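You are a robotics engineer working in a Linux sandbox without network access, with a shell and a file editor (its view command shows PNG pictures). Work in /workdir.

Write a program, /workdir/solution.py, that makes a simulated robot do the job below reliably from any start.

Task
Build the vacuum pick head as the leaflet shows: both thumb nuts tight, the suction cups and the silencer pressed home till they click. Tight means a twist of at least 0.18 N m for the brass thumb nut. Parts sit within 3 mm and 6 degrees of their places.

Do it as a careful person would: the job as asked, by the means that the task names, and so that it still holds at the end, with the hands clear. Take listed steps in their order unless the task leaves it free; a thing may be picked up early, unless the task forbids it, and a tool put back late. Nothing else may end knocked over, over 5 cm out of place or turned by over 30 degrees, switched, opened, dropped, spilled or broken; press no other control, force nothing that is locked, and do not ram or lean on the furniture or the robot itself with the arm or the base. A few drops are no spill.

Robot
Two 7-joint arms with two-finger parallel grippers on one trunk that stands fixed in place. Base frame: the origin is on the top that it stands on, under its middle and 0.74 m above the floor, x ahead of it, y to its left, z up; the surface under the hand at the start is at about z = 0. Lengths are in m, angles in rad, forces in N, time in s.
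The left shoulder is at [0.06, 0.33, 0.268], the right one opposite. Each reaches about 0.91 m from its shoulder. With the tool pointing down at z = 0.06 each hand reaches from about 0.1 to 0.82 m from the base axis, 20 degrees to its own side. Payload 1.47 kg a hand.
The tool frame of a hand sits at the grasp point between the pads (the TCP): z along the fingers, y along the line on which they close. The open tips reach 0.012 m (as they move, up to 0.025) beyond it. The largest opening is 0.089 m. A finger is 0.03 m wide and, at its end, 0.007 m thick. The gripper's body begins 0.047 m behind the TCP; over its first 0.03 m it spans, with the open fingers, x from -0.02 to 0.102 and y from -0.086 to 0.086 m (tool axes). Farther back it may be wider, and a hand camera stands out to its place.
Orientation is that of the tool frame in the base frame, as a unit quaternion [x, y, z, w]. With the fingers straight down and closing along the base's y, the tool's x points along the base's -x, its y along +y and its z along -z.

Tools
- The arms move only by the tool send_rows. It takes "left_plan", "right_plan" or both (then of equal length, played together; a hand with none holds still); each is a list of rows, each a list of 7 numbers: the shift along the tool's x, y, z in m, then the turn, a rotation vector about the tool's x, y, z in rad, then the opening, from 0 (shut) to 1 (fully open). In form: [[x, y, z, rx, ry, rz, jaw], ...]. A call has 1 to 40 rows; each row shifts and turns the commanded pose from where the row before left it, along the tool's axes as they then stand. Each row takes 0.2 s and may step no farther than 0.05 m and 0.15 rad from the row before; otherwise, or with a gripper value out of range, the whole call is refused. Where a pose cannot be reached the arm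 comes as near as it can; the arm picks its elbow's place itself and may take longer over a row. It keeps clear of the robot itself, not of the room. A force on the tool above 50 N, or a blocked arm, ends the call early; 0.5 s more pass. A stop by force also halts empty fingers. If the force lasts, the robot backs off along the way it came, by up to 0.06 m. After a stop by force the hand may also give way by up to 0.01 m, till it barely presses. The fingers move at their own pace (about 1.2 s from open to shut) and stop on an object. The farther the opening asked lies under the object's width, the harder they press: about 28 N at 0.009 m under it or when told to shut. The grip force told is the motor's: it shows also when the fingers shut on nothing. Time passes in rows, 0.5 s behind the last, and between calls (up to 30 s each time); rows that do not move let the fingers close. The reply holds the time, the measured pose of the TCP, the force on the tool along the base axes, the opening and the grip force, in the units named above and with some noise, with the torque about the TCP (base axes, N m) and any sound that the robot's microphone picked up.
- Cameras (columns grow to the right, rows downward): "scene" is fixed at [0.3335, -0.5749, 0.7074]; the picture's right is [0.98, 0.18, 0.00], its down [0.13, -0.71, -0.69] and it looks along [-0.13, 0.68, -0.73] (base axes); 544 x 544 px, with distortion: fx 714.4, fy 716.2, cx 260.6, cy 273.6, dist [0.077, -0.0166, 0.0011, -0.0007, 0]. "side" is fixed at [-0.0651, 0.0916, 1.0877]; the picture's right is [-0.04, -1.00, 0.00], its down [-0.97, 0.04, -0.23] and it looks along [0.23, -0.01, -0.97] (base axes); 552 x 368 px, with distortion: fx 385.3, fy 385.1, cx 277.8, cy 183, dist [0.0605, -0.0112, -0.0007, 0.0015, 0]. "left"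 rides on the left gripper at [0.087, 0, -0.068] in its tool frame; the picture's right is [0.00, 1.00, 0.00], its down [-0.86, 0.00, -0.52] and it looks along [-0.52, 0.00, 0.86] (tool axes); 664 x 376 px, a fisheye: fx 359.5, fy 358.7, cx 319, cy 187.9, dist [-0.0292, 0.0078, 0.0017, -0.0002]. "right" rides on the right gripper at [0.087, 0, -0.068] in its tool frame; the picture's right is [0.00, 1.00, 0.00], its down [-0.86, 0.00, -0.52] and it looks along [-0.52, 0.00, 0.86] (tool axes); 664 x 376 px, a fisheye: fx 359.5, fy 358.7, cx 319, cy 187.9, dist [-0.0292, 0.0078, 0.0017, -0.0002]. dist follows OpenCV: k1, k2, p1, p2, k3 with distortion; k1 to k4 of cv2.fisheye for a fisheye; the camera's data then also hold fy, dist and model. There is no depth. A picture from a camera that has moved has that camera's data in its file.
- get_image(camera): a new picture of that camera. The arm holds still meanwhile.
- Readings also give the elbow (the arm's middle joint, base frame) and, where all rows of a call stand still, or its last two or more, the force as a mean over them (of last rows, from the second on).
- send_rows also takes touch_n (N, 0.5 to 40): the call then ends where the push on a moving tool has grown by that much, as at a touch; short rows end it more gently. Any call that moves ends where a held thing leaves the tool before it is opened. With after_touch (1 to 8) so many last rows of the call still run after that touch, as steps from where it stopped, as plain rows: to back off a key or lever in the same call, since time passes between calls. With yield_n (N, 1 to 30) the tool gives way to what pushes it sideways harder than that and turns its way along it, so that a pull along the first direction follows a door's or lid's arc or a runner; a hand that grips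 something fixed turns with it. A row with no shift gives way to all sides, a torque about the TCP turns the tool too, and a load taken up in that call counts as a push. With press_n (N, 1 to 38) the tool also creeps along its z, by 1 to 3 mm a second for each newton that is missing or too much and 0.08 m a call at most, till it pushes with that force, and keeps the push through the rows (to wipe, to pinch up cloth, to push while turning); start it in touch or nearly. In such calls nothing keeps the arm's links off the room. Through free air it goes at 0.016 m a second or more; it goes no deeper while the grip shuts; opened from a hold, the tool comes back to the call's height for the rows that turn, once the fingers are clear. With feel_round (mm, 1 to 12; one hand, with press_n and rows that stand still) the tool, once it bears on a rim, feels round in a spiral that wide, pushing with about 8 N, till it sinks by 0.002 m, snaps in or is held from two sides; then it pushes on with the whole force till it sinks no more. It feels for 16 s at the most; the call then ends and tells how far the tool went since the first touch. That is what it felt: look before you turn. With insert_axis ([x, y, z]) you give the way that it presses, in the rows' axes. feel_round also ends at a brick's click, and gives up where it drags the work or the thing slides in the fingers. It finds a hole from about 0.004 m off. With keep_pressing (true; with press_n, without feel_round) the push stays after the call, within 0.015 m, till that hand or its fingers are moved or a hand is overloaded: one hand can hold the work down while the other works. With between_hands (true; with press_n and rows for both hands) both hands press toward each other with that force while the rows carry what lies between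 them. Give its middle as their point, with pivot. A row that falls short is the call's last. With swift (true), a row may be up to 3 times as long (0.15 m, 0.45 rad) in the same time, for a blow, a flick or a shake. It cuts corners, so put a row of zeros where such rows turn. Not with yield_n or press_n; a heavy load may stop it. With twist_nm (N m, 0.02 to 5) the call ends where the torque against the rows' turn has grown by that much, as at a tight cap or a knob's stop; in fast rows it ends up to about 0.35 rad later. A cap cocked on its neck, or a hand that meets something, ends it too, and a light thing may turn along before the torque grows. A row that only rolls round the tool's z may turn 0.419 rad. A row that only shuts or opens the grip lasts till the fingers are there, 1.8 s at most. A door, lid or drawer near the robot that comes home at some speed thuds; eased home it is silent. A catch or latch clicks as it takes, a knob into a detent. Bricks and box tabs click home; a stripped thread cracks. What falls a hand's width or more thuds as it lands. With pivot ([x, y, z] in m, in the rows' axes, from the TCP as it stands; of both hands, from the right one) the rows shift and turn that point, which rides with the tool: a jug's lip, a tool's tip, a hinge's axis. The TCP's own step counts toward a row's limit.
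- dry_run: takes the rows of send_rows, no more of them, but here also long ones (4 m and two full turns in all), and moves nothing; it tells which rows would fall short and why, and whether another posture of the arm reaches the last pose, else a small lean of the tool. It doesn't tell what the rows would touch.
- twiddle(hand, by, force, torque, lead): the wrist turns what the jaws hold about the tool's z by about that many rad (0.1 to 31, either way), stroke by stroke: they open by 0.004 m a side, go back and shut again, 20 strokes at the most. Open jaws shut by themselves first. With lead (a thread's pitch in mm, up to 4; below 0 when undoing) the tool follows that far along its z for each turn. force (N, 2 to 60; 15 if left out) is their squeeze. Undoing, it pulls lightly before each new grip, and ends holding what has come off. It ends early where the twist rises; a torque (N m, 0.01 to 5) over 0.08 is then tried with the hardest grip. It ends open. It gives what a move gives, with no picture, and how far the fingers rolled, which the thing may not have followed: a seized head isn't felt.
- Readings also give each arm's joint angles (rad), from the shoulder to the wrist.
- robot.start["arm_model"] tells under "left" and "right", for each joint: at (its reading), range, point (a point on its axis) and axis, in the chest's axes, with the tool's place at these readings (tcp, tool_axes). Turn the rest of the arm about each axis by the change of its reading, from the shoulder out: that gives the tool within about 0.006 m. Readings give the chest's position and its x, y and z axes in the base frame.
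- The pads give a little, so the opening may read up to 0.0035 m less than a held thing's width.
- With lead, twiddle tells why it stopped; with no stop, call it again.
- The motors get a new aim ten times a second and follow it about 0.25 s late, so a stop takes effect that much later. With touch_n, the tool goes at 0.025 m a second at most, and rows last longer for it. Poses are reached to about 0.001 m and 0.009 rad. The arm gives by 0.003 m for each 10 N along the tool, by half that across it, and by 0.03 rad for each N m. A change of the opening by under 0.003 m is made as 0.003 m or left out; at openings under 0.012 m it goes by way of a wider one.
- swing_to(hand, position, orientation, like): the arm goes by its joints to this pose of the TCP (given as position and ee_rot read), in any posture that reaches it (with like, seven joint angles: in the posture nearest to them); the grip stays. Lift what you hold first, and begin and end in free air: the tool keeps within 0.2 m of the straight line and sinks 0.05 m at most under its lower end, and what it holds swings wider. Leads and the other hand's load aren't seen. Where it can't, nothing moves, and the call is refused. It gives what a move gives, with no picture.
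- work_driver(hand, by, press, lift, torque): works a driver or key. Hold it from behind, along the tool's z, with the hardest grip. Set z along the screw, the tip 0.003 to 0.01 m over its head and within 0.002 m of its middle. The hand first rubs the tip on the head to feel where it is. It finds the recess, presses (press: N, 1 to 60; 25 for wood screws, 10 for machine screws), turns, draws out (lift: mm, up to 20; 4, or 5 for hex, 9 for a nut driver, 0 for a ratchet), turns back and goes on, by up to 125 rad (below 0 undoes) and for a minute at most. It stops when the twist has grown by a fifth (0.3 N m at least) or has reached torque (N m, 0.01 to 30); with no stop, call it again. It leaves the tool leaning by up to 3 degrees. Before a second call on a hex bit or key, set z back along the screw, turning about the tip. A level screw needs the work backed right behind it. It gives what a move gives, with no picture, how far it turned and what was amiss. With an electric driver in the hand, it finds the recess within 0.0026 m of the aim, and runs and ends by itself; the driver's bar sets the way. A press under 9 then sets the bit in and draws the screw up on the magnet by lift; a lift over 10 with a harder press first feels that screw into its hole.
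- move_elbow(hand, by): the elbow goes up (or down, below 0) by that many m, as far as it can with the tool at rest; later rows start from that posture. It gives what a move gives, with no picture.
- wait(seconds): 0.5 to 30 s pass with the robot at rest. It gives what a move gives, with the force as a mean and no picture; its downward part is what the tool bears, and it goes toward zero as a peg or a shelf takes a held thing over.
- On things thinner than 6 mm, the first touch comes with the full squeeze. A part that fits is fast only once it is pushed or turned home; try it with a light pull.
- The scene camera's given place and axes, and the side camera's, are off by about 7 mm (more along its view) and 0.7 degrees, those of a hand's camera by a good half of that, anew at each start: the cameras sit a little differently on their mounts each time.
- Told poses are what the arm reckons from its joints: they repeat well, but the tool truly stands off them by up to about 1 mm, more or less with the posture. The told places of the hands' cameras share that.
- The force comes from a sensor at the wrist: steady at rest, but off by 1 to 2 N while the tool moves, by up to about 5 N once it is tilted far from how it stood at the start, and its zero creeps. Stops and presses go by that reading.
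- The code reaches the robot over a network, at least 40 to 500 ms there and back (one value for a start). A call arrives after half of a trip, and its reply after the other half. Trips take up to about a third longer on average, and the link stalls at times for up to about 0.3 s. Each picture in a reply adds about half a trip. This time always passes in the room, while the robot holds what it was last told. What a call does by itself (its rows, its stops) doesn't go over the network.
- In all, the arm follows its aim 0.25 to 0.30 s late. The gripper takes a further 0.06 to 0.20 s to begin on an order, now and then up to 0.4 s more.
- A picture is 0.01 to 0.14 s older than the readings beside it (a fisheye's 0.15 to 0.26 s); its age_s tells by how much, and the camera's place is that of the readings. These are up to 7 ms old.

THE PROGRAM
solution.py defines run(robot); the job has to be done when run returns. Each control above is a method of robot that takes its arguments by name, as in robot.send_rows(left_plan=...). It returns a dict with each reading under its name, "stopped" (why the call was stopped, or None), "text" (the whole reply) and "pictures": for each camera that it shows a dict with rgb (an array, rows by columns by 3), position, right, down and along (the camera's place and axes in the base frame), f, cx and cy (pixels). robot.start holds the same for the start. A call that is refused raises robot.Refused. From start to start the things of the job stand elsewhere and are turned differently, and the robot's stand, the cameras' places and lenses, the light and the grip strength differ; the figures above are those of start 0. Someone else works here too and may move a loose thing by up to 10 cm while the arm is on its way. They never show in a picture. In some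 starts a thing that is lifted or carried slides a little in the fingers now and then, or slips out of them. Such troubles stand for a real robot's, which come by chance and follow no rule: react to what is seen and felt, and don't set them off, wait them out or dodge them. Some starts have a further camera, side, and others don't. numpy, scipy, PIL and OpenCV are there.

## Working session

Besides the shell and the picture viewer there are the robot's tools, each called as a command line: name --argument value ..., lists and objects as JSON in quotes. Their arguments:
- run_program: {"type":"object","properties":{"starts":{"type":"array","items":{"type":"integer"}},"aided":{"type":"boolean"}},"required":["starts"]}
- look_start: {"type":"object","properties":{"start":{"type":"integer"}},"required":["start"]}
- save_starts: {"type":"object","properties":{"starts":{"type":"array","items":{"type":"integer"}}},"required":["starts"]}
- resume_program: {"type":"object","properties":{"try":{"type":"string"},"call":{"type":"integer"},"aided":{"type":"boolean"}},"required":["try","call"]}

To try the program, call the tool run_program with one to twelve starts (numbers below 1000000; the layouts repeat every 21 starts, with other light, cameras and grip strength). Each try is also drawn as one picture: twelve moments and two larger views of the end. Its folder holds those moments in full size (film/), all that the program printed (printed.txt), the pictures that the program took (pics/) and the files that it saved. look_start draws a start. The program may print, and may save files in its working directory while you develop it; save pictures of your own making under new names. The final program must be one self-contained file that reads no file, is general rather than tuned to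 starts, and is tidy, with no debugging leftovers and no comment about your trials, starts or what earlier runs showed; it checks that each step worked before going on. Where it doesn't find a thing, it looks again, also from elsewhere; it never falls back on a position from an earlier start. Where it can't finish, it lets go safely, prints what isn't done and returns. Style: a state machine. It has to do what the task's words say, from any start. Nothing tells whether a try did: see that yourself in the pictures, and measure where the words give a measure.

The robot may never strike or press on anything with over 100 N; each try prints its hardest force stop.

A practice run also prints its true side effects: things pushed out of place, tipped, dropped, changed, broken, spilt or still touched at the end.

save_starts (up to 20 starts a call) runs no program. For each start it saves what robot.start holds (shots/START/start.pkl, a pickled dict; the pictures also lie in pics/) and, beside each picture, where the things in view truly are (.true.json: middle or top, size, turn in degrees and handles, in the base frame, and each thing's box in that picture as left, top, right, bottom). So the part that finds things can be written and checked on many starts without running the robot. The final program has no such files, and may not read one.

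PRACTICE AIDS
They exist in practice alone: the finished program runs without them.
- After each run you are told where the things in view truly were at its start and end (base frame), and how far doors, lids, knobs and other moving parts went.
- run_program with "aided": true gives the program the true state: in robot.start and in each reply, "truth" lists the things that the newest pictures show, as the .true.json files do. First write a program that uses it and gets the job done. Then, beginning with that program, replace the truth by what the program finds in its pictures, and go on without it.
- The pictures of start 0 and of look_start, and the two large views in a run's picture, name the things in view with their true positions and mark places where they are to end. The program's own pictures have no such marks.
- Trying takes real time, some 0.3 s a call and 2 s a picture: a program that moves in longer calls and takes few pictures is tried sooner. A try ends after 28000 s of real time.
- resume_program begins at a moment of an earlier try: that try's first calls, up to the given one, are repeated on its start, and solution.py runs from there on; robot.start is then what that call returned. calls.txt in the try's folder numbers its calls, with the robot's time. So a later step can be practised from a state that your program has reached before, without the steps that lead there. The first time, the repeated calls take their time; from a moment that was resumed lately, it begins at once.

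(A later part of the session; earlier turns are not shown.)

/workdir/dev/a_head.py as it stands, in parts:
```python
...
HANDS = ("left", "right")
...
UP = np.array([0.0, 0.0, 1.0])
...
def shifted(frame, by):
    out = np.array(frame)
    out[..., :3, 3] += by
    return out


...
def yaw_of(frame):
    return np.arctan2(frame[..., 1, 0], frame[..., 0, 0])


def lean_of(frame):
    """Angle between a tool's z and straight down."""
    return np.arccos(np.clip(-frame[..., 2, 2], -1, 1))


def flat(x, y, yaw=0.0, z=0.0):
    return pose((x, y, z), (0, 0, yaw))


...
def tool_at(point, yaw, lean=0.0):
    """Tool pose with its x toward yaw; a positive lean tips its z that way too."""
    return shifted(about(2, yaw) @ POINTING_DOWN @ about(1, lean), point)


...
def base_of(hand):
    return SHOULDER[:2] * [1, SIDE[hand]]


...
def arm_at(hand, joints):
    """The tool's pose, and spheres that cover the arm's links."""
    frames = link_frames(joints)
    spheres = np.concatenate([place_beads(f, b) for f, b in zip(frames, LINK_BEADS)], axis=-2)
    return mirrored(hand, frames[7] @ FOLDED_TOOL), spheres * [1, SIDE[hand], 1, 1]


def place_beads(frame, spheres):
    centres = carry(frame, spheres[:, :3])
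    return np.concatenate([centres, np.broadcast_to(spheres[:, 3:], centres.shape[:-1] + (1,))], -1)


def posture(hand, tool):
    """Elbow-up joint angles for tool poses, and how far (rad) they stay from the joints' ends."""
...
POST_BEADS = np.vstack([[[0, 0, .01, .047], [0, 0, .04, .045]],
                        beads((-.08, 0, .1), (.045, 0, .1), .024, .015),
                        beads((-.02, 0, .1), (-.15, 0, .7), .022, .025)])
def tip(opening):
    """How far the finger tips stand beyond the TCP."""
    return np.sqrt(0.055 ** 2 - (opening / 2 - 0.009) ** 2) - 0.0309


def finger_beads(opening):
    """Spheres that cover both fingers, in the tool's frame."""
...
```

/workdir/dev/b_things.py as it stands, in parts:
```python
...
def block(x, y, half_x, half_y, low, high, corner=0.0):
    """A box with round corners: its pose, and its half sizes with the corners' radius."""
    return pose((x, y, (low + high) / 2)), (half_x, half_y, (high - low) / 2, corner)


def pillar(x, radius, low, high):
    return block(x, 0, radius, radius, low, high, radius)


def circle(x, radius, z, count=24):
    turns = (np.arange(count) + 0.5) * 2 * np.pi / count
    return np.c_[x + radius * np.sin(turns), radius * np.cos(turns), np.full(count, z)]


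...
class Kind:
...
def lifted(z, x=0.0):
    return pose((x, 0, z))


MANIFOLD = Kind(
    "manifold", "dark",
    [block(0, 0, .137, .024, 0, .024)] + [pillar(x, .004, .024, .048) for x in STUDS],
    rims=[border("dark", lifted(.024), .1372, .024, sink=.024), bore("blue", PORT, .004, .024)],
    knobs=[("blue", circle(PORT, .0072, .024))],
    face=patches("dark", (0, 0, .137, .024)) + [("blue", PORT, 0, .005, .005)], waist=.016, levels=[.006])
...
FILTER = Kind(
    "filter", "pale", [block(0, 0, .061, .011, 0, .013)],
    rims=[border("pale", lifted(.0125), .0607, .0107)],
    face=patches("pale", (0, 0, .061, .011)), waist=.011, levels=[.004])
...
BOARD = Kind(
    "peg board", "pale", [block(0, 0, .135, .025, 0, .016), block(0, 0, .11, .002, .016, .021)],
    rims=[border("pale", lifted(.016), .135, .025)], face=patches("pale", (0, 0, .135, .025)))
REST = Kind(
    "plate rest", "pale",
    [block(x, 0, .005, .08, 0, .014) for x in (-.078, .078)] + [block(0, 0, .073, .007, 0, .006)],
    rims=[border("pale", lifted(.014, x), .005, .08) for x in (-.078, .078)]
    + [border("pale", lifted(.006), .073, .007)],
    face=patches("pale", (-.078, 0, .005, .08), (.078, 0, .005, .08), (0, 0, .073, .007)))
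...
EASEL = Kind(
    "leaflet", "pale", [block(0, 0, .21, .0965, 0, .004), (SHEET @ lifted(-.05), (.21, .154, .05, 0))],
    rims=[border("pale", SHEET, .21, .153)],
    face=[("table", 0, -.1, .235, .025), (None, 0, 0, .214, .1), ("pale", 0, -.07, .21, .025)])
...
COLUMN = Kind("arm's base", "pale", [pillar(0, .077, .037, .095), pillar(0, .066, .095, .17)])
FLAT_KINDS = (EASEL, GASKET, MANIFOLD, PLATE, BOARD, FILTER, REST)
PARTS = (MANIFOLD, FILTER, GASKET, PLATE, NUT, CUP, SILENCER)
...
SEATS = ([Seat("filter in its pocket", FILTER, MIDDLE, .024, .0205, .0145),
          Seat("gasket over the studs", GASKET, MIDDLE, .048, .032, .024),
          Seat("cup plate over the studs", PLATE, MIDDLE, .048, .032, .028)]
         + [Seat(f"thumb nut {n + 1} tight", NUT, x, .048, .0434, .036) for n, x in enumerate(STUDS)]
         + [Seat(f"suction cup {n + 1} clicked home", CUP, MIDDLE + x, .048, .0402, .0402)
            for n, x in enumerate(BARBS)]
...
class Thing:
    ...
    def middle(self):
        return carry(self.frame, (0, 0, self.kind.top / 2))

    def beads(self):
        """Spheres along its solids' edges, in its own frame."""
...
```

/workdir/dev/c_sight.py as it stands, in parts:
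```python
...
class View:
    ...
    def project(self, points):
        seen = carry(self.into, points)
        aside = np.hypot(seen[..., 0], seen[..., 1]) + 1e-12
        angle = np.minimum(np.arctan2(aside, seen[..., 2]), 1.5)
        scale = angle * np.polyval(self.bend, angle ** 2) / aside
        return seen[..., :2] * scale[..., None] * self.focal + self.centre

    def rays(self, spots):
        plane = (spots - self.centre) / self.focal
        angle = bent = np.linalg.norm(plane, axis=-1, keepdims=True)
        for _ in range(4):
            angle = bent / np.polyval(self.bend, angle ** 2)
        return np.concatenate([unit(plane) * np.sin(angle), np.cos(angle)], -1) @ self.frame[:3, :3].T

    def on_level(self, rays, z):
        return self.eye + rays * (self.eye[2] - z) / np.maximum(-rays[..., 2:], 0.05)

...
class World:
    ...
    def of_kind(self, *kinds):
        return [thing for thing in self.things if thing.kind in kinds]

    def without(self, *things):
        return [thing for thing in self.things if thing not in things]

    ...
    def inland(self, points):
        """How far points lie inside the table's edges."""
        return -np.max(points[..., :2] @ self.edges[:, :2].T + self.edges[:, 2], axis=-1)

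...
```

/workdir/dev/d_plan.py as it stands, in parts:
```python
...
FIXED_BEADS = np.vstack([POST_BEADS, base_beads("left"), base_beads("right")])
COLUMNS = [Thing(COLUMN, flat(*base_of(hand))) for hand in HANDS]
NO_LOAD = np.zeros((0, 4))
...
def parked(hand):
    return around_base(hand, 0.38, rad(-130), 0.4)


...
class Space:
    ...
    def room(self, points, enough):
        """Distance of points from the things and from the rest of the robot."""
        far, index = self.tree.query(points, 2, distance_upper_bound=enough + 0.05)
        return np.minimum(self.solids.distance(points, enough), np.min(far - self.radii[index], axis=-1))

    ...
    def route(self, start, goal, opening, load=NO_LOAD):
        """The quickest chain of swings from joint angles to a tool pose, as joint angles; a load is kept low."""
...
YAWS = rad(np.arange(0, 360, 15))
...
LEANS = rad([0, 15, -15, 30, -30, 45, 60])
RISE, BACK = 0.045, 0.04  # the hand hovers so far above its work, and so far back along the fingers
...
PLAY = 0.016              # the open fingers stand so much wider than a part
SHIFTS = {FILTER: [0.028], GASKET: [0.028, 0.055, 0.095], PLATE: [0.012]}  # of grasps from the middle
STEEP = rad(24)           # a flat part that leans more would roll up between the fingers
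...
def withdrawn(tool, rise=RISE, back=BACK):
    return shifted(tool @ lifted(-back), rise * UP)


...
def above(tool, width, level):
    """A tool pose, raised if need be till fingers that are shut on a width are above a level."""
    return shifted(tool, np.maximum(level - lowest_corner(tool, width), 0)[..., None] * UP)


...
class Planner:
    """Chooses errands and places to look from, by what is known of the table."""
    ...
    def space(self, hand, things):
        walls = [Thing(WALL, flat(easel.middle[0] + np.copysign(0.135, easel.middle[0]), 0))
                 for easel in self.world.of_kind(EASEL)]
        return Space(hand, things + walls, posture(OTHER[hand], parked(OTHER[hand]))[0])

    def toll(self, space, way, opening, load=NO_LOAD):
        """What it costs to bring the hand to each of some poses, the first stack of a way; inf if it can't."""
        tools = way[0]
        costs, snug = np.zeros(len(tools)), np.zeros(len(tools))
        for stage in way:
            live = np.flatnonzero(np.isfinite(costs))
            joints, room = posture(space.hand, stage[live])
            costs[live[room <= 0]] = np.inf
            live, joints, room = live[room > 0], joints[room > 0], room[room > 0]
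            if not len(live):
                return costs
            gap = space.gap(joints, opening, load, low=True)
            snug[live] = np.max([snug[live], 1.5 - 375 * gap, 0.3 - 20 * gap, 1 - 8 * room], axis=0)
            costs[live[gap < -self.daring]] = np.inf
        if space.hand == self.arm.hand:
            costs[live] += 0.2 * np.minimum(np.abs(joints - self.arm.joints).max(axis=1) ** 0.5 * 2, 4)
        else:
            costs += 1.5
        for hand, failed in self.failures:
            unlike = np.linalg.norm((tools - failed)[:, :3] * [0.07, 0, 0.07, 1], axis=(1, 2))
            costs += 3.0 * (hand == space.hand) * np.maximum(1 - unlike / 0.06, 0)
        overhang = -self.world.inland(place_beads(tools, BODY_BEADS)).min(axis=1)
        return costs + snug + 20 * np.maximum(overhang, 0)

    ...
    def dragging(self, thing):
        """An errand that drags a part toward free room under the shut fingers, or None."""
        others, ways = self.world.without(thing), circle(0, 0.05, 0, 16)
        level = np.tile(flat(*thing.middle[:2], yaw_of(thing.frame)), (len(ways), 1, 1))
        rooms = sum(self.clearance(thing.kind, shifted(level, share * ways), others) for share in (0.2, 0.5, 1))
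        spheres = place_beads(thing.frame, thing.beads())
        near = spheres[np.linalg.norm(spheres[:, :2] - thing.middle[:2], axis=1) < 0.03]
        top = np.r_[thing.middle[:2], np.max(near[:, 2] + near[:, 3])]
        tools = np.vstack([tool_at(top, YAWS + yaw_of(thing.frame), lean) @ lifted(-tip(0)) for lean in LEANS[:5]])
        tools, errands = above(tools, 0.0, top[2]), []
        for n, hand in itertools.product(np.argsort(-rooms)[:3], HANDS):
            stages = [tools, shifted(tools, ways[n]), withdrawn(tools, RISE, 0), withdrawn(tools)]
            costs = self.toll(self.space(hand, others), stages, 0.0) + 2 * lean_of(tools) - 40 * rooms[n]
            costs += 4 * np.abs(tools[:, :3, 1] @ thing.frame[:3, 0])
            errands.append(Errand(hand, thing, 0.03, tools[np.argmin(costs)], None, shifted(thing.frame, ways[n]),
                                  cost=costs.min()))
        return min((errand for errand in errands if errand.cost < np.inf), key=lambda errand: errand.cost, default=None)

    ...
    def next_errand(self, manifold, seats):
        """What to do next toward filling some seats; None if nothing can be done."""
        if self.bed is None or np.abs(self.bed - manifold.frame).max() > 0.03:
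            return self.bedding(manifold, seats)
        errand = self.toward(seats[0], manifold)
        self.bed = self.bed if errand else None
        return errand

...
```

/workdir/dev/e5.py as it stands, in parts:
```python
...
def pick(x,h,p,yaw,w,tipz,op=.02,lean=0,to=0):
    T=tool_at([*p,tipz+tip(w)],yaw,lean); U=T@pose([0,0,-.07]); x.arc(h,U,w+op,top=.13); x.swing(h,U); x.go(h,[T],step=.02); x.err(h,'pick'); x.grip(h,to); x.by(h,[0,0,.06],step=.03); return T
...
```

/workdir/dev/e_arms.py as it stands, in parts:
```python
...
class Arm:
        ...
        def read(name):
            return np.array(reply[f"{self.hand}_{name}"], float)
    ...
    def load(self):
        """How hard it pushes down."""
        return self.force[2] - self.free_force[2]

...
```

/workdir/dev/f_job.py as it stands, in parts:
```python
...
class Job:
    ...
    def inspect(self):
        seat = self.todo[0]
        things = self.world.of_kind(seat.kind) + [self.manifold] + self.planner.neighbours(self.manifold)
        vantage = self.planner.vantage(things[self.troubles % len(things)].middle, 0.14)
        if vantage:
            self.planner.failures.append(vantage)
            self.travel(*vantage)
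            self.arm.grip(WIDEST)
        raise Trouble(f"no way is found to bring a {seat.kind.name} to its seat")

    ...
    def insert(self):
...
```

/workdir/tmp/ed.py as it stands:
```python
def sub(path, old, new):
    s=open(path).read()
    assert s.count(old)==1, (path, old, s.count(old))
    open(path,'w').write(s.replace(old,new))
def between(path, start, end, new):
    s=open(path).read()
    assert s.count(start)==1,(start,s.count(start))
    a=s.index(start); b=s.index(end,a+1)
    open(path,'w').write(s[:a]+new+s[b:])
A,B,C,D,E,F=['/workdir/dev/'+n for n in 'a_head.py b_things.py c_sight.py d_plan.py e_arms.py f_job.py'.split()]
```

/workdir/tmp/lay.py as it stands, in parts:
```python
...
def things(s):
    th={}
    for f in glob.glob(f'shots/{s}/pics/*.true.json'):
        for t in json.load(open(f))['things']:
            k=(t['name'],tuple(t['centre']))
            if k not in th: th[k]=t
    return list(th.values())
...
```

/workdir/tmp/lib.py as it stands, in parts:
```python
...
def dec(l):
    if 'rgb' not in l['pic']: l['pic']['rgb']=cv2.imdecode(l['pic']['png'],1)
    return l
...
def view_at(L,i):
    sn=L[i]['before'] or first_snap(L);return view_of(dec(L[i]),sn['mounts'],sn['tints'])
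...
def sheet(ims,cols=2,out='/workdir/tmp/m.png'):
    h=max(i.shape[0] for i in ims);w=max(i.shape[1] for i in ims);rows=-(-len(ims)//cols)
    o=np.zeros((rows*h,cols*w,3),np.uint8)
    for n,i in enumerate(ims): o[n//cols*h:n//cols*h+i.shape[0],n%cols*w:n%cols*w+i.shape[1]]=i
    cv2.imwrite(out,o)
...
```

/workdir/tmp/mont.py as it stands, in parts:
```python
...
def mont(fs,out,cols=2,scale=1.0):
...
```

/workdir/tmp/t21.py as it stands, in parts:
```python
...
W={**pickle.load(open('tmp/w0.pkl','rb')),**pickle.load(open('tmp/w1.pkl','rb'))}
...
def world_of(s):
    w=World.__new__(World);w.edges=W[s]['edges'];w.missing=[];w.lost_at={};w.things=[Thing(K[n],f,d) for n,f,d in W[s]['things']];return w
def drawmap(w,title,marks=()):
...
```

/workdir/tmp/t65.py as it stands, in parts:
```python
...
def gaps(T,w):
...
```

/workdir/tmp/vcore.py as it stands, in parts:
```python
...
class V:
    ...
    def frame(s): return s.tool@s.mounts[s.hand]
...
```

```bash
cd /workdir/tmp; export OMP_NUM_THREADS=1; python - <<'E'
from t65 import *
rows=[]
for p in P:
    T=p['T'][-1]
    if np.hypot(*T[:2,3])>.15: continue
    B=place_beads(T,finger_beads(p['w']));d=np.linalg.norm(B[:,None,:3]-POST_BEADS[None,:2,:3],axis=-1)-B[:,None,3]-POST_BEADS[None,:2,3]
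    i=d.min(1).argmin();b=B[i]
    g,G=gaps(T,p['w'])
    rows.append((round(np.degrees(np.arctan2(b[1],b[0]))),round(1e3*(np.hypot(*b[:2])-b[3])),round(1e3*b[2]),'ok' if 'every' in p['text'] else 'BAD',round(np.degrees(np.arcsin(T[2,0]))),p['w'],*list(g.items())[:2]))
for r in sorted(rows):
    if r[0]<50 or r[3]=='BAD' or r[1]<40: print(*r)
L=load(23,146)
sheet([cv2.resize(dec(L[i])['pic']['rgb'][...,::-1],None,fx=1,fy=1) for i in (15,16,18,22)],2)
E
```

```text
-128 38 73 ok -30 0.044 ('fing/foot', 2) ('L5/pole', 5)
-127 51 74 ok 30 0.044 ('fing/foot', 13) ('L5/pole', 13)
-116 33 34 ok -30 0.064 ('fing/foot', -11) ('fing/brkt', 11)
-107 31 18 ok 45 0.044 ('fing/foot', -15) ('cam/pole', 12)
-107 45 50 ok 60 0.031 ('fing/foot', 0) ('body/foot', 10)
-97 45 28 ok 30 0.031 ('fing/foot', 1) ('cam/pole', 7)
-95 35 34 ok 45 0.064 ('fing/foot', -10) ('fing/brkt', 18)
-95 96 13 ok -15 0.044 ('cam/col', 20) ('L5/pole', 24)
-90 28 52 ok 60 0.044 ('fing/foot', -16) ('body/foot', 3)
-89 64 81 ok 15 0.031 ('L5/pole', 10) ('fing/foot', 28)
-83 48 80 ok -15 0.044 ('L5/pole', 6) ('fing/foot', 14)
-80 59 76 ok 15 0.031 ('L5/pole', 17) ('fing/foot', 22)
-77 32 17 ok 30 0.064 ('fing/foot', -15) ('cam/pole', -2)
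-77 56 81 ok 15 0.031 ('L5/pole', 11) ('fing/foot', 22)
-74 66 81 ok 15 0.031 ('L5/pole', 20) ('cam/brkt', 25)
-73 53 18 ok -15 0.031 ('fing/foot', 6) ('body/brkt', 15)
-72 57 78 ok -15 0.031 ('L5/pole', 15) ('fing/foot', 21)
-69 50 73 ok 15 0.044 ('L5/pole', 7) ('fing/foot', 12)
-68 52 71 ok 15 0.031 ('fing/foot', 14) ('L5/pole', 17)
-66 35 69 ok 30 0.031 ('fing/foot', -2) ('body/brkt', 14)
-58 43 21 ok -15 0.044 ('fing/foot', -3) ('body/brkt', 17)
-58 49 21 ok -30 0.044 ('fing/foot', 3) ('body/brkt', 26)
-57 67 24 ok 30 0.031 ('fing/brkt', 12) ('body/brkt', 16)
-56 37 41 ok 60 0.064 ('fing/foot', -8) ('cam/brkt', 23)
-56 84 16 ok 15 0.064 ('cam/brkt', 9) ('cam/pole', 10)
-55 48 70 ok 30 0.044 ('fing/foot', 10) ('body/brkt', 17)
-55 84 12 ok 0 0.064 ('body/brkt', -3) ('back/brkt', -2)
-54 50 18 ok -30 0.064 ('fing/foot', 4) ('fing/brkt', 19)
-53 41 27 ok 30 0.044 ('fing/foot', -3) ('cam/pole', 6)
-51 74 13 ok 15 0.031 ('body/brkt', 15) ('fing/brkt', 16)
-50 38 71 ok -30 0.044 ('fing/foot', 0) ('fing/brkt', 9)
-48 54 80 ok 0 0.044 ('cam/brkt', -2) ('body/brkt', 0)
-48 56 58 ok 0 0.044 ('body/brkt', -3) ('back/brkt', -2)
-42 38 28 ok 60 0.044 ('fing/foot', -5) ('cam/brkt', 17)
-42 47 72 ok -30 0.044 ('fing/foot', 9) ('fing/brkt', 9)
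-41 44 30 ok 30 0.064 ('cam/brkt', -4) ('fing/foot', 1)
-40 57 32 ok 45 0.044 ('cam/brkt', 9) ('fing/foot', 13)
-39 65 25 ok 30 0.031 ('cam/brkt', 18) ('fing/foot', 20)
-36 37 31 ok -30 0.064 ('fing/foot', -7) ('fing/brkt', 7)
-34 39 25 ok 45 0.064 ('fing/foot', -5) ('cam/brkt', 19)
-34 66 17 ok 15 0.064 ('cam/brkt', 1) ('cam/pole', 4)
-34 66 61 ok 0 0.064 ('body/brkt', -3) ('back/brkt', 4)
-31 52 20 ok -30 0.064 ('fing/foot', 6) ('body/brkt', 33)
-27 33 26 ok 30 0.044 ('fing/foot', -11) ('cam/brkt', -3)
-25 63 60 ok 45 0.044 ('fing/brkt', 17) ('body/brkt', 19)
-22 47 81 ok 15 0.044 ('fing/brkt', -7) ('body/brkt', -2)
-18 62 72 ok -15 0.031 ('body/brkt', 4) ('fing/brkt', 6)
-17 40 22 ok 45 0.064 ('fing/foot', -5) ('cam/brkt', 14)
-16 67 19 ok 30 0.044 ('fing/brkt', 12) ('body/brkt', 18)
-14 51 19 ok -30 0.031 ('fing/foot', 5) ('fing/brkt', 21)
-12 64 18 ok 30 0.064 ('cam/brkt', 9) ('fing/foot', 17)
-7 61 71 ok -30 0.031 ('fing/brkt', 3) ('body/brkt', 3)
-6 76 12 ok -15 0.031 ('body/brkt', 14) ('fing/brkt', 19)
-5 72 25 ok 30 0.064 ('cam/brkt', 9) ('fing/foot', 26)
-1 38 28 ok 60 0.064 ('fing/foot', -6) ('cam/brkt', 12)
-1 80 16 ok 15 0.044 ('cam/brkt', 4) ('body/brkt', 17)
1 65 18 ok -15 0.064 ('body/brkt', 9) ('fing/brkt', 14)
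2 73 30 ok 30 0.064 ('cam/brkt', 16) ('fing/foot', 28)
5 92 25 ok 30 0.031 ('cam/brkt', 6) ('body/brkt', 27)
9 49 27 ok 30 0.044 ('cam/brkt', 3) ('fing/foot', 5)
12 80 9 ok -15 0.031 ('body/brkt', 13) ('fing/brkt', 18)
15 70 10 ok -15 0.044 ('body/brkt', 8) ('fing/brkt', 11)
15 103 15 ok 0 0.064 ('back/brkt', 4) ('body/brkt', 14)
17 69 22 ok -15 0.064 ('fing/brkt', 7) ('body/brkt', 15)
18 81 55 ok 0 0.031 ('body/brkt', 5) ('back/brkt', 15)
19 42 31 ok 60 0.064 ('fing/foot', -2) ('cam/brkt', 27)
19 65 24 ok -15 0.064 ('fing/brkt', 6) ('body/brkt', 14)
20 73 22 ok 15 0.031 ('cam/brkt', 3) ('fing/brkt', 16)
22 90 15 ok 30 0.031 ('cam/brkt', -2) ('body/brkt', 21)
25 70 77 ok 0 0.044 ('fing/brkt', 13) ('body/brkt', 14)
26 36 29 ok 45 0.031 ('fing/foot', -7) ('cam/brkt', 3)
26 75 70 ok 0 0.064 ('cam/brkt', 8) ('body/brkt', 9)
31 69 25 ok 45 0.064 ('cam/brkt', 3) ('body/brkt', 23)
32 71 17 ok -15 0.064 ('back/brkt', 14) ('body/brkt', 17)
34 41 28 ok 60 0.031 ('fing/foot', -3) ('cam/brkt', 20)
35 72 21 ok 0 0.064 ('body/brkt', 11) ('fing/brkt', 12)
36 42 17 BAD -30 0.044 ('fing/foot', -5) ('fing/brkt', 18)
38 79 30 ok 45 0.064 ('cam/brkt', 15) ('fing/foot', 35)
39 52 24 ok -15 0.044 ('fing/brkt', -6) ('body/brkt', 1)
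42 76 19 ok 15 0.031 ('fing/brkt', 16) ('body/brkt', 19)
43 36 28 ok -30 0.044 ('fing/foot', -7) ('fing/brkt', -1)
43 40 23 ok -30 0.044 ('fing/foot', -5) ('fing/brkt', 4)
44 39 85 ok -15 0.064 ('fing/brkt', -1) ('fing/foot', 9)
45 51 29 ok -30 0.064 ('body/brkt', 5) ('fing/foot', 7)
46 58 33 ok 45 0.044 ('fing/foot', 14) ('cam/brkt', 17)
48 33 84 ok 0 0.064 ('fing/brkt', -1) ('fing/foot', 4)
49 36 76 ok -30 0.031 ('fing/foot', 2) ('fing/brkt', 5)
49 47 75 ok 0 0.064 ('fing/foot', 10) ('fing/brkt', 12)
49 55 11 ok -15 0.031 ('fing/foot', 8) ('body/brkt', 16)
61 29 66 ok -30 0.044 ('fing/foot', -10) ('fing/brkt', 11)
62 38 76 ok 0 0.031 ('fing/foot', 3) ('body/brkt', 10)
64 37 40 ok 60 0.044 ('fing/foot', -8) ('fing/brkt', 9)
69 36 71 ok 0 0.044 ('fing/foot', -1) ('fing/brkt', 15)
73 25 81 ok -30 0.064 ('fing/foot', -4) ('fing/brkt', 3)
80 36 75 ok -15 0.031 ('fing/foot', 2) ('fing/brkt', 17)
87 36 38 ok 45 0.064 ('fing/foot', -9) ('fing/brkt', 11)
94 38 76 ok -15 0.031 ('fing/foot', 3) ('fing/brkt', 19)
97 21 73 ok -30 0.031 ('fing/foot', -13) ('fing/brkt', 5)
102 35 29 ok 45 0.064 ('fing/foot', -8) ('fing/brkt', 21)
108 31 67 ok 45 0.031 ('fing/foot', -8) ('body/brkt', 13)
118 31 62 ok 45 0.064 ('fing/foot', -9) ('fing/brkt', 15)
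121 21 78 ok -30 0.044 ('fing/foot', -9) ('fing/brkt', -3)
156 38 23 ok -30 0.044 ('fing/foot', -7) ('back/pole', 17)
```

View /workdir/tmp/m.png

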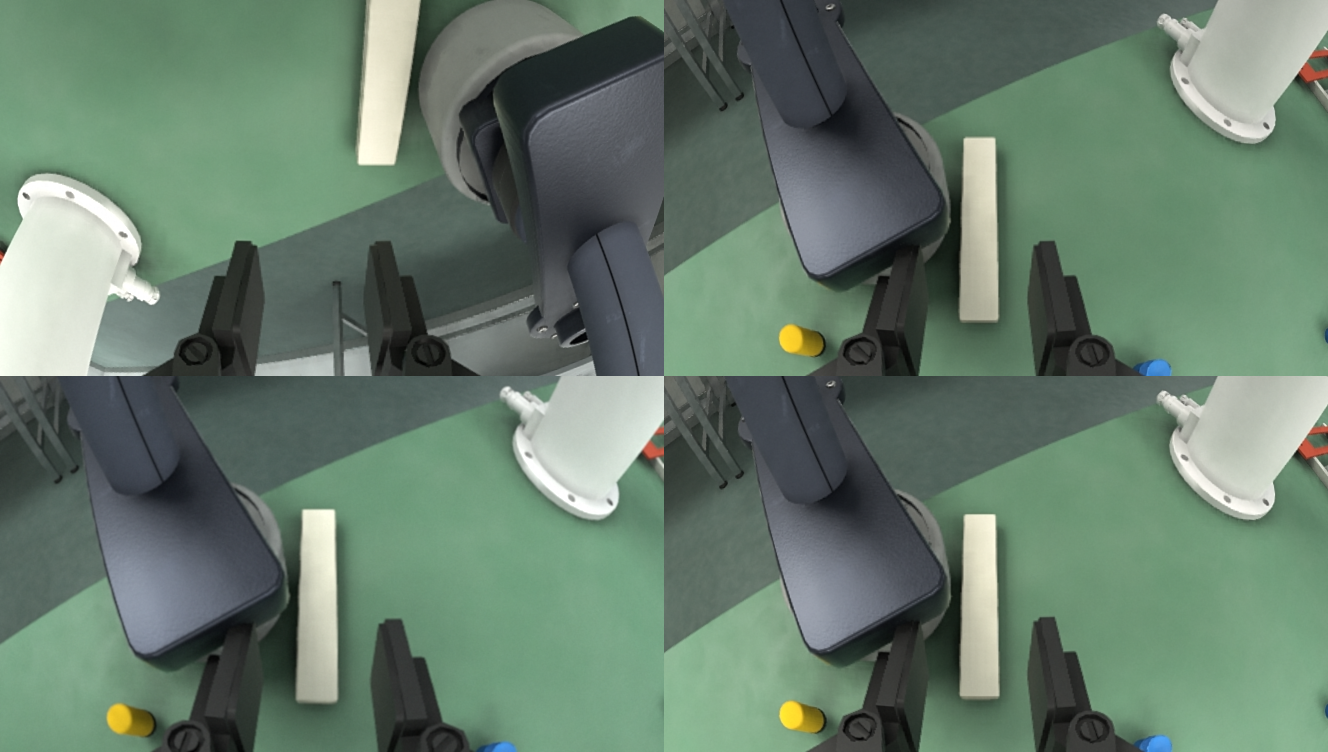

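```bash
cd /workdir/tmp; export OMP_NUM_THREADS=1; cat > t66.py <<'E'
from lib import *
L=load(23,146);M=load(23,145)
v15,v16=view_at(L,15),view_at(L,16)
def tri(obs):
    A=np.zeros((3,3));b=np.zeros(3)
    for v,u in obs:
        r=v.rays(np.array(u,float));Q=np.eye(3)-np.outer(r,r);A+=Q;b+=Q@v.eye
    return np.linalg.solve(A,b)
print('corner +y top',tri([(v15,(528,122)),(v16,(276,205))]))
for z in (.09,.1,.11): print(z,[v16.on_level(v16.rays(np.array(u,float)),z).round(3) for u in ((276,205),(145,272),(95,80),(178,30))])
def box(x0,x1,y,z0,z1):
    c=np.array(list(itertools.product((x0,x1),(-y,y),(z0,z1))));out=[]
    for a,b in itertools.combinations(c,2):
        if (a!=b).sum()==1: out.append(np.linspace(a,b,40))
    return np.vstack(out)
pts=np.vstack([box(*map(float,sys.argv[1].split(','))),circle(0,.047,0,60),circle(0,.047,.045,60),np.linspace((-.02,0,.1),(-.15,0,.7),100)])
ims=[]
for v in (v15,v16,view_at(L,14),view_at(M,8),view_at(L,0),view_at(L,7)):
    im=np.ascontiguousarray(v.raw[...,::-1])
    for u in v.project(pts): cv2.circle(im,tuple(u.round().astype(int)),0,(0,255,255),-1)
    ims.append(im)
sheet(ims,2)
E
python t66.py -.08,.06,.028,.085,.105
```

```text
corner +y top [0.06946556 0.02387818 0.10446664]
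0.09 [array([0.062, 0.026, 0.09 ]), array([ 0.06, -0.03,  0.09]), array([-0.064, -0.027,  0.09 ]), array([-0.072,  0.03 ,  0.09 ])]
0.1 [array([0.067, 0.025, 0.1  ]), array([ 0.065, -0.027,  0.1  ]), array([-0.049, -0.024,  0.1  ]), array([-0.056,  0.028,  0.1  ])]
0.11 [array([0.072, 0.023, 0.11 ]), array([ 0.07 , -0.023,  0.11 ]), array([-0.033, -0.021,  0.11 ]), array([-0.039,  0.026,  0.11 ])]
```

View /workdir/tmp/m.png

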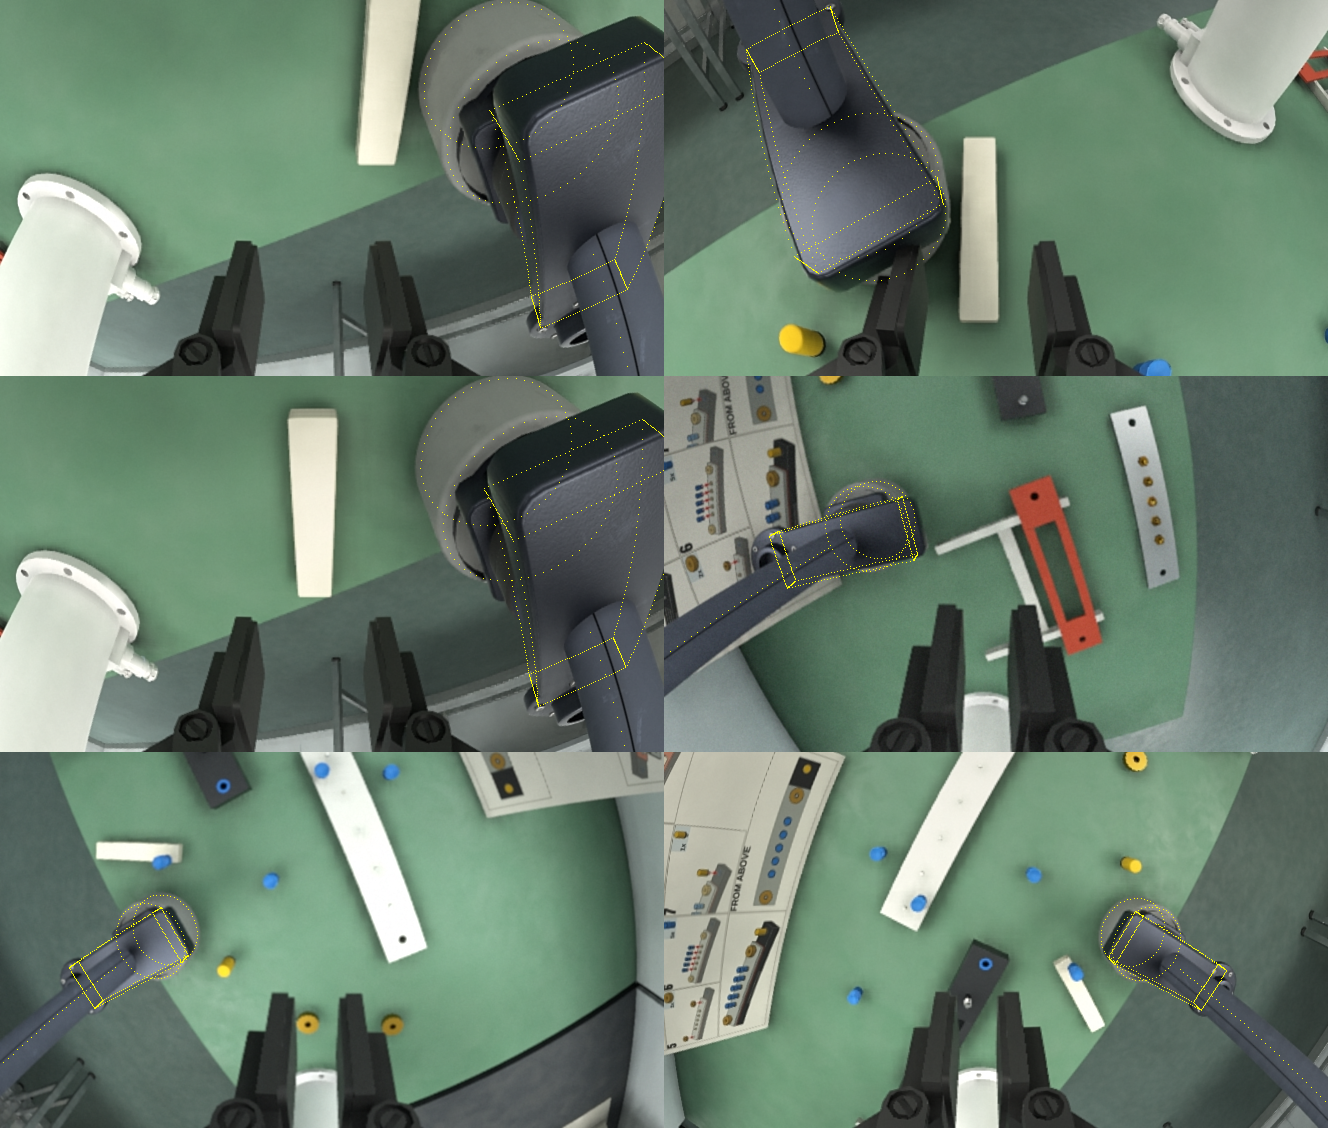

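```bash
cd /workdir/tmp; export OMP_NUM_THREADS=1; python - <<'E'
from ed import *
sub(B,'''FLAT_KINDS = (''','''POST = Kind("post", "dark", [pillar(0, .05, 0, .05), block(-.003, 0, .077, .03, .082, .109, .008)])
FLAT_KINDS = (''')
sub(D,'''COLUMNS = [Thing(COLUMN, flat(*base_of(hand))) for hand in HANDS]''','''COLUMNS = [Thing(COLUMN, flat(*base_of(hand))) for hand in HANDS] + [Thing(POST, np.eye(4))]''')
sub(D,'''SHIFTS = {FILTER: [0.028],''','''SHIFTS = {FILTER: [0.028, 0.052],''')
sub(D,'''        for hand, failed in self.failures:
            unlike = np.linalg.norm((tools - failed)[:, :3] * [0.07, 0, 0.07, 1], axis=(1, 2))
            costs += 3.0 * (hand == space.hand) * np.maximum(1 - unlike / 0.06, 0)
''','''        grudge = sum(np.maximum(1 - np.linalg.norm((tools - failed)[:, :3] * [.07, 0, .07, 1], axis=(1, 2)) / 0.06, 0)
                     for hand, failed in self.failures if hand == space.hand)
        costs += np.where(grudge < 1.7, 3.0 * grudge, np.inf)
''')
between(D,'''        near = spheres[np.linalg.norm(spheres[:, :2] - thing.middle[:2], axis=1) < 0.03]''','''            costs += 4 * np.abs(tools''',
'''        tools, errands = [], []
        for share in [0] if thing.kind.round else [0, 0.8, -0.8]:
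            point = thing.middle + share * thing.kind.half_length * thing.frame[:3, 0]
            near = spheres[np.linalg.norm(spheres[:, :2] - point[:2], axis=1) < 0.03]
            point[2] = np.max(near[:, 2] + near[:, 3])
            tools += [above(tool_at(point, YAWS + yaw_of(thing.frame), lean) @ lifted(-tip(0)), 0.0, point[2])
                      for lean in LEANS]
        tools = np.vstack(tools)
        for n, hand in itertools.product(np.argsort(-rooms)[:3], HANDS):
            stages = [tools, shifted(tools, ways[n]), withdrawn(tools, RISE, 0), withdrawn(tools)]
            costs = self.toll(self.space(hand, others), stages, 0.0) + 2 * lean_of(tools) - 40 * rooms[n]
            costs += 20 * np.linalg.norm(tools[:, :3, 3] - thing.middle, axis=1)
''')
sub(F,'''        vantage = self.planner.vantage(things[self.troubles % len(things)].middle, 0.14)
''','''        del self.planner.failures[:len(self.planner.failures) // 3]
        vantage = self.planner.vantage(things[self.troubles % len(things)].middle, 0.14)
''')
E
cat t21.py; cat t60.py
```

```text
exec(open('tmp/lib.py').read())
W={**pickle.load(open('tmp/w0.pkl','rb')),**pickle.load(open('tmp/w1.pkl','rb'))}
K={k.name:k for k in NAMES.values()}
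class A: pass
def MOD(w):
    m=os.environ.get('MOD')
    if m:
        k,q=K[m.split(':')[0]],int(m.split(':')[1]);t=w.of_kind(k)[0];t.frame=flat(*t.middle[:2],1.0)@resting(k,q)
def world_of(s):
    w=World.__new__(World);w.edges=W[s]['edges'];w.missing=[];w.lost_at={};w.things=[Thing(K[n],f,d) for n,f,d in W[s]['things']];return w
def drawmap(w,title,marks=()):
    S=370;im=np.full((330,660,3),(70,110,70),np.uint8);P=lambda p:(int(330-p[1]*S),int(250-p[0]*S))
    yy,xx=np.mgrid[:330,:660];im[w.inland(np.dstack([(250-yy)/S,(330-xx)/S]))<0]=40
    for y in(0.33,-0.33): cv2.circle(im,P((0.06,y)),int(0.063*S),(230,230,230),-1)
    col={FILTER:(200,230,240),GASKET:(0,0,255),PLATE:(160,160,160),NUT:(0,140,200),CUP:(255,100,0),SILENCER:(0,255,255),EASEL:(255,200,255),BOARD:(255,255,255),REST:(200,200,100),MANIFOLD:(0,0,0)}
    for t in sorted(w.things,key=lambda t:t.middle[2]):
        for pl,(hx,hy,hz,c) in t.kind.solids[:3 if t.kind is REST else 1]:
            cv2.fillPoly(im,[np.array([P(p) for p in carry(t.frame@pl,[(hx,hy,0),(hx,-hy,0),(-hx,-hy,0),(-hx,hy,0)])])],col[t.kind])
    for a,b,k in marks:
        cv2.arrowedLine(im,P(a[:3,3]),P(b[:3,3]),(255,0,255),1,tipLength=.05)
        if not k.round: cv2.polylines(im,[np.array([P(p) for p in carry(b,np.array([(1,1,0),(1,-1,0),(-1,-1,0),(-1,1,0)])*[k.half_length,k.width/2,0])])],True,col[k],2)
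    cv2.putText(im,title,(5,15),0,.5,(255,255,255),1);return im
def sim(s,verbose=False):
    w=world_of(s);MOD(w);p=Planner(w,None);arms={h:A() for h in HANDS}
    for h,a in arms.items(): a.hand=h;a.tool=parked(h);a.joints=posture(h,a.tool)[0]
    a=p.arm=arms[W[s]['hand']];a.joints=np.array(W[s]['joints']);a.tool=arm_at(a.hand,a.joints)[0]
    out=[];sw=0;marks=[];t0=time.time();man=w.of_kind(MANIFOLD)[0];w0=world_of(s)
    def go(a,T,op,load=NO_LOAD,gone=()):
        nonlocal sw
        way=p.space(a.hand,w.without(*gone)).route(a.joints,T,op,load);sw+=len(way);a.joints=way[-1];a.tool=T
    try:
        for n in range(30):
            todo=[x for x in SEATS if x not in man.fitted]
            if not todo: break
            if not w.of_kind(todo[0].kind): out.append('NO '+todo[0].kind.name);man.fitted[todo[0]]=todo[0].place;continue
            t=time.time();e=p.next_errand(man,todo);t=time.time()-t
            if not e: raise Trouble('no errand')
            if e.hold is None: out.append('DRAG '+e.thing.kind.name);e.thing.frame=e.target;continue
            if e.hand!=p.arm.hand: go(p.arm,parked(p.arm.hand),.03);p.arm=arms[e.hand]
            a=p.arm;go(a,withdrawn(e.pick),e.opening)
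            go(a,withdrawn(e.place),e.thing.kind.width,place_beads(e.hold,e.thing.beads()),[e.thing])
            l=np.degrees(np.arcsin(e.pick[2,0]))
            out.append(f"{e.hand[0].upper()}{e.thing.kind.name.split()[-1][:3]}{'' if e.seat else '*'}{'' if abs(l)<3 else '@%.0f'%l}{'n' if e.opening-e.thing.kind.width<.01 else ''}"+(f":{e.cost:.0f}" if e.cost>4.5 else ''))
            if verbose: print(out[-1],e.cost,e.pick[:3,3].round(3),e.target[:3,3].round(3),round(t,2))
            if e.seat: w.things.remove(e.thing);man.fitted[e.seat]=e.seat.place;p.tried=[]
            else: marks.append((e.thing.frame,e.target,e.thing.kind));e.thing.frame=e.target;e.thing.frame=stance(e.thing) if aslant(e.thing) else flat(*e.thing.middle[:2],yaw_of(e.target@about(1,-np.pi/2)))@resting(NUT,1) if e.thing.kind is NUT and attitude(e.thing)==1 else e.target
    except Trouble as t: out.append('TROUBLE '+str(t))
    print(s%21,f'{time.time()-t0:.0f}s n={len(out)} sw={sw}',' '.join(out));return drawmap(w0,str(s%21),marks)
if __name__=='__main__':
    S=[int(a)+21 for a in sys.argv[2:]];ims=[sim(s,len(S)==1) for s in S];mont(ims,sys.argv[1],3)
from lib import *
for a in sys.argv[1:]:
    run,s,i=a.split(':');L=load(int(run),s);i=int(i);p,w,arm=planner_at(L,i);sn=L[i]['after']
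    m=w.of_kind(MANIFOLD)[0];todo=SEATS[len(SEATS)-sn['todo']:];t0=time.time();e=p.next_errand(m,todo)
    print(a,L[i]['read']['clock'],sn['held'] and 'HELD',[brief(t)+f' roll {np.degrees(np.arcsin(t.frame[2,1])):.0f}' for t in w.of_kind(GASKET,PLATE)],e and (e.hand,e.thing.kind.name,e.seat and e.seat.name,e.hold is None,round(e.cost,1),e.target[:3,3].round(3)),round(time.time()-t0,1))
```

```bash
cd /workdir; export OMP_NUM_THREADS=1; cat > tmp/t67.py <<'E'
# planner stress: the errand's thing is shifted to a tight place before each seat; prints only the hard cases
exec(open('tmp/t21.py').read().split("def sim(")[0])
def tight(p,w,t,rng,n=10):
    best=None;others=[o for o in w.without(t)];sp=p.space('left',others);sp2=p.space('right',others)
    for _ in range(n):
        a=rng.uniform(0,7);d=rng.uniform(.03,.1)*np.array([np.cos(a),np.sin(a),0]);F=flat(*(t.frame[:2,3]+d[:2]),yaw_of(t.frame))
        B=place_beads(F,Thing(t.kind,F).beads());g=np.min(sp.room(B[:,:3],.08)-B[:,3])
        fixed=np.min(p.space('left',w.of_kind(EASEL,MANIFOLD,BOARD,REST) if t.kind is not MANIFOLD else w.of_kind(EASEL,BOARD,REST)).room(B[:,:3]+.01*UP,.08)-B[:,3])
        if g>.005 and w.inland(B).min()>.02 and(best is None or fixed<best[0]): best=(fixed,F)
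    return best
def sim(s,seed):
    rng=np.random.default_rng(seed*100+s)
    w=world_of(s);p=Planner(w,None);arms={h:A() for h in HANDS}
    for h,a in arms.items(): a.hand=h;a.tool=parked(h);a.joints=posture(h,a.tool)[0]
    a=p.arm=arms[W[s]['hand']];a.joints=np.array(W[s]['joints']);a.tool=arm_at(a.hand,a.joints)[0]
    out=[];marks=[];t0=time.time();man=w.of_kind(MANIFOLD)[0];moved=set();tr=0;steps=0
    def go(a,T,op,load=NO_LOAD,gone=()):
        way=p.space(a.hand,w.without(*gone)).route(a.joints,T,op,load);a.joints=way[-1];a.tool=T
    while True:
        todo=[x for x in SEATS if x not in man.fitted]
        if not todo: break
        steps+=1
        if tr>10 or steps>25:
            out.append(f'GIVEUP {todo[0].name}');pickle.dump(dict(edges=w.edges,things=[(t.kind.name,t.frame,len(t.fitted)) for t in w.things]),open(f'tmp/stuck_{s%21}_{seed}.pkl','wb'));cv2.imwrite(f'tmp/stuck_{s%21}_{seed}.png',drawmap(w,f'{s%21}_{seed} {todo[0].name}'));break
        if not w.of_kind(todo[0].kind): man.fitted[todo[0]]=todo[0].place;continue
        p.daring=min(.0005*tr,.004);e=p.next_errand(man,todo)
        if not e: tr+=1;out.append('?');del p.failures[:len(p.failures)//3];continue
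        if e.thing.kind not in moved and rng.random()<.7:
            moved.add(e.thing.kind);b=tight(p,w,e.thing,rng)
            if b: e.thing.frame=b[1];out.append(f'<{b[0]*1e3:.0f}>');continue
        try:
            if e.hand!=p.arm.hand: go(p.arm,parked(p.arm.hand),.03);p.arm=arms[e.hand]
            a=p.arm;go(a,withdrawn(e.pick),e.opening)
            if e.hold is None: out.append('DRAG '+e.thing.kind.name);e.thing.frame=e.target;p.failures.append((e.hand,e.pick));continue
            go(a,withdrawn(e.place),e.thing.kind.width,place_beads(e.hold,e.thing.beads()),[e.thing])
        except Trouble: tr+=1;out.append('noway');p.failures.append((e.hand,e.pick));continue
        l=np.degrees(np.arcsin(e.pick[2,0]))
        out.append(f"{e.thing.kind.name.split()[-1][:3]}{'' if e.seat else '*'}")
        if e.seat: w.things.remove(e.thing);man.fitted[e.seat]=e.seat.place;p.tried=[];p.failures=[];tr=steps=0
        else: e.thing.frame=e.target;p.tried.append(e.thing.middle)
    print(s%21,seed,f'{time.time()-t0:.0f}s',' '.join(out),flush=True)
if __name__=='__main__':
    for s in map(int,sys.argv[2:]): sim(s+21,int(sys.argv[1]))
E
(cd tmp; python t60.py 23:146:16); (timeout 560 python tmp/t67.py 1 0 1 2 3 4 5 6 7 8 9 > tmp/o1.txt 2>&1 &) ; timeout 560 python tmp/t67.py 1 10 11 12 13 14 15 16 17 18 19 20 > tmp/o2.txt 2>&1; cat tmp/o1.txt tmp/o2.txt
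```

```text
23:146:16 162.5 None ['gasket[121, 599, 16] roll 0', 'cup plat[205, 616, 17] roll -0'] ('left', 'filter', None, False, np.float64(5.7), array([0.34, 0.2 , 0.  ])) 3.9
0 1 25s <22> man* <16> fil gas pla* pla* <16> pla <6> nut nut* nut <20> cup cup cup cup DRAG suction cup cup* cup* cup <24> sil
1 1 21s man* <26> fil gas pla nut* nut <44> nut* nut cup cup cup <5> cup cup <19> sil
2 1 16s <4> man* <16> fil gas pla <11> nut nut <8> cup cup cup cup cup <12> sil
3 1 14s man* fil gas pla <12> nut nut <15> cup cup cup cup cup <32> sil
4 1 20s man* <12> fil <21> gas <9> pla <17> nut nut* nut <7> cup cup cup cup cup <55> sil
5 1 18s <17> man* cup* fil gas pla nut <26> nut* nut <73> cup cup cup cup cup sil
6 1 15s <20> man* <11> fil gas pla <72> nut nut cup cup <63> cup cup cup sil
7 1 26s <11> DRAG manifold man* fil gas <11> pla <37> nut nut* nut <54> cup cup cup cup cup <20> sil
8 1 41s <6> man* <16> <35> sil* <27> fil gas pla <30> nut* nut nut* nut cup cup noway cup noway cup noway cup sil
9 1 29s <26> man* <10> <12> fil gas <12> pla <7> nut* nut nut* nut cup cup cup cup cup <16> sil
10 1 15s <12> man* <11> fil gas <20> pla <9> nut nut <9> cup cup cup cup cup <9> sil
11 1 16s <24> man* <9> fil* fil gas <28> pla nut cup cup <18> cup cup cup <29> sil
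12 1 17s man* <45> fil gas pla <72> nut nut cup <73> cup cup cup cup sil
13 1 21s man* <12> fil gas pla* <24> pla <13> nut nut cup cup cup cup <33> cup <26> sil
14 1 21s <15> man* <11> fil gas pla <62> nut nut* nut <34> cup cup cup cup cup sil
15 1 21s <50> man* fil gas pla* <10> pla <6> nut nut* nut <11> cup cup cup cup cup <36> sil
16 1 18s man* <22> fil gas pla <15> nut cup <17> cup cup cup* cup <44> sil
17 1 19s <5> man* fil gas pla* <10> pla <7> nut nut cup <17> cup cup cup cup sil
18 1 20s <23> man* fil gas <6> pla <6> nut nut* nut <22> cup cup cup cup cup <18> sil
19 1 47s <3> man* <22> fil <10> gas <15> pla nut* <29> nut nut* nut <3> cup cup cup cup ? ? ? ? ? ? ? ? ? ? ? GIVEUP suction cup 5 clicked home
20 1 23s man* cup* <18> fil <15> gas <6> pla <15> nut* nut nut* nut <14> cup cup cup cup cup <17> sil
```

```bash
cd /workdir; export OMP_NUM_THREADS=1; (for k in 2 3; do timeout 280 python tmp/t67.py $k 0 1 2 3 4 5 6 7 8 9; done > tmp/o1.txt 2>&1 &) ; for k in 2 3; do timeout 280 python tmp/t67.py $k 10 11 12 13 14 15 16 17 18 19 20; done > tmp/o2.txt 2>&1; sleep 20; cat tmp/o1.txt tmp/o2.txt | grep -E "DRAG|\?|noway|Error|GIVE"; wc -l tmp/o?.txt; python - <<'E'
import glob,cv2,sys
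sys.path.insert(0,'tmp');from mont import mont
mont([cv2.imread(f) for f in sorted(glob.glob('tmp/stuck_*.png'))],'tmp/m.png',2)
E
```

```text
0 2 25s <3> man* fil <34> gas <21> pla <18> nut nut* nut cup <13> cup cup cup DRAG suction cup cup* cup* cup <41> sil
1 2 56s <19> <18> sil* DRAG manifold man* fil gas pla <28> nut* nut nut* nut <9> cup cup cup cup DRAG suction cup cup sil
7 2 29s <5> DRAG manifold man* <25> fil gas <13> pla nut <20> nut* nut <58> cup cup cup cup cup sil
0 3 47s <17> man* <13> fil gas pla* <22> pla <6> nut nut* nut cup <3> cup cup DRAG suction cup cup* cup* cup ? ? ? ? ? ? ? ? ? ? ? GIVEUP suction cup 5 clicked home
1 3 59s <5> cup* DRAG manifold <12> sil* man* fil <16> gas pla <10> nut* nut nut* nut <26> cup cup cup cup cup sil
3 3 21s <17> man* fil gas <20> pla <9> nut nut <6> cup cup cup cup cup <10> DRAG silencer sil
10 2 37s <36> <65> fil gas pla <13> nut nut <3> cup cup cup cup ? ? ? ? ? ? ? DRAG suction cup cup sil
13 2 38s man* <11> fil gas pla* pla* <5> DRAG cup plate pla nut <21> nut <3> cup cup cup cup ? ? ? ? ? ? ? ? cup <51> sil
17 2 39s <3> fil* DRAG manifold man* <15> fil gas <20> pla nut nut <17> cup cup cup cup cup sil
18 2 73s <3> <12> <21> nut* DRAG manifold man* <10> fil gas pla nut nut cup cup cup <14> cup cup <8> ? ? ? ? ? ? ? ? sil* sil
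13 3 29s <3> man* <27> fil gas <12> pla <15> nut nut <4> cup cup cup cup ? ? ? ? ? ? cup sil
14 3 24s <6> man* <53> fil gas pla <54> nut nut* nut <73> cup cup cup cup cup <5> DRAG silencer sil
15 3 26s man* <22> fil gas <7> pla nut* <17> nut nut* nut <6> cup cup cup cup cup <6> DRAG silencer sil
16 3 24s <19> man* <14> fil gas pla nut <16> cup cup cup* cup DRAG suction cup cup <48> sil
17 3 22s man* fil gas <15> pla <5> nut nut cup <11> cup cup cup DRAG suction cup cup <12> sil
18 3 38s man* <16> fil gas <27> pla nut nut* <43> nut <10> cup cup cup cup cup <7> ? ? ? ? ? ? ? ? sil* sil
  18 tmp/o1.txt
  20 tmp/o2.txt
  38 total
```

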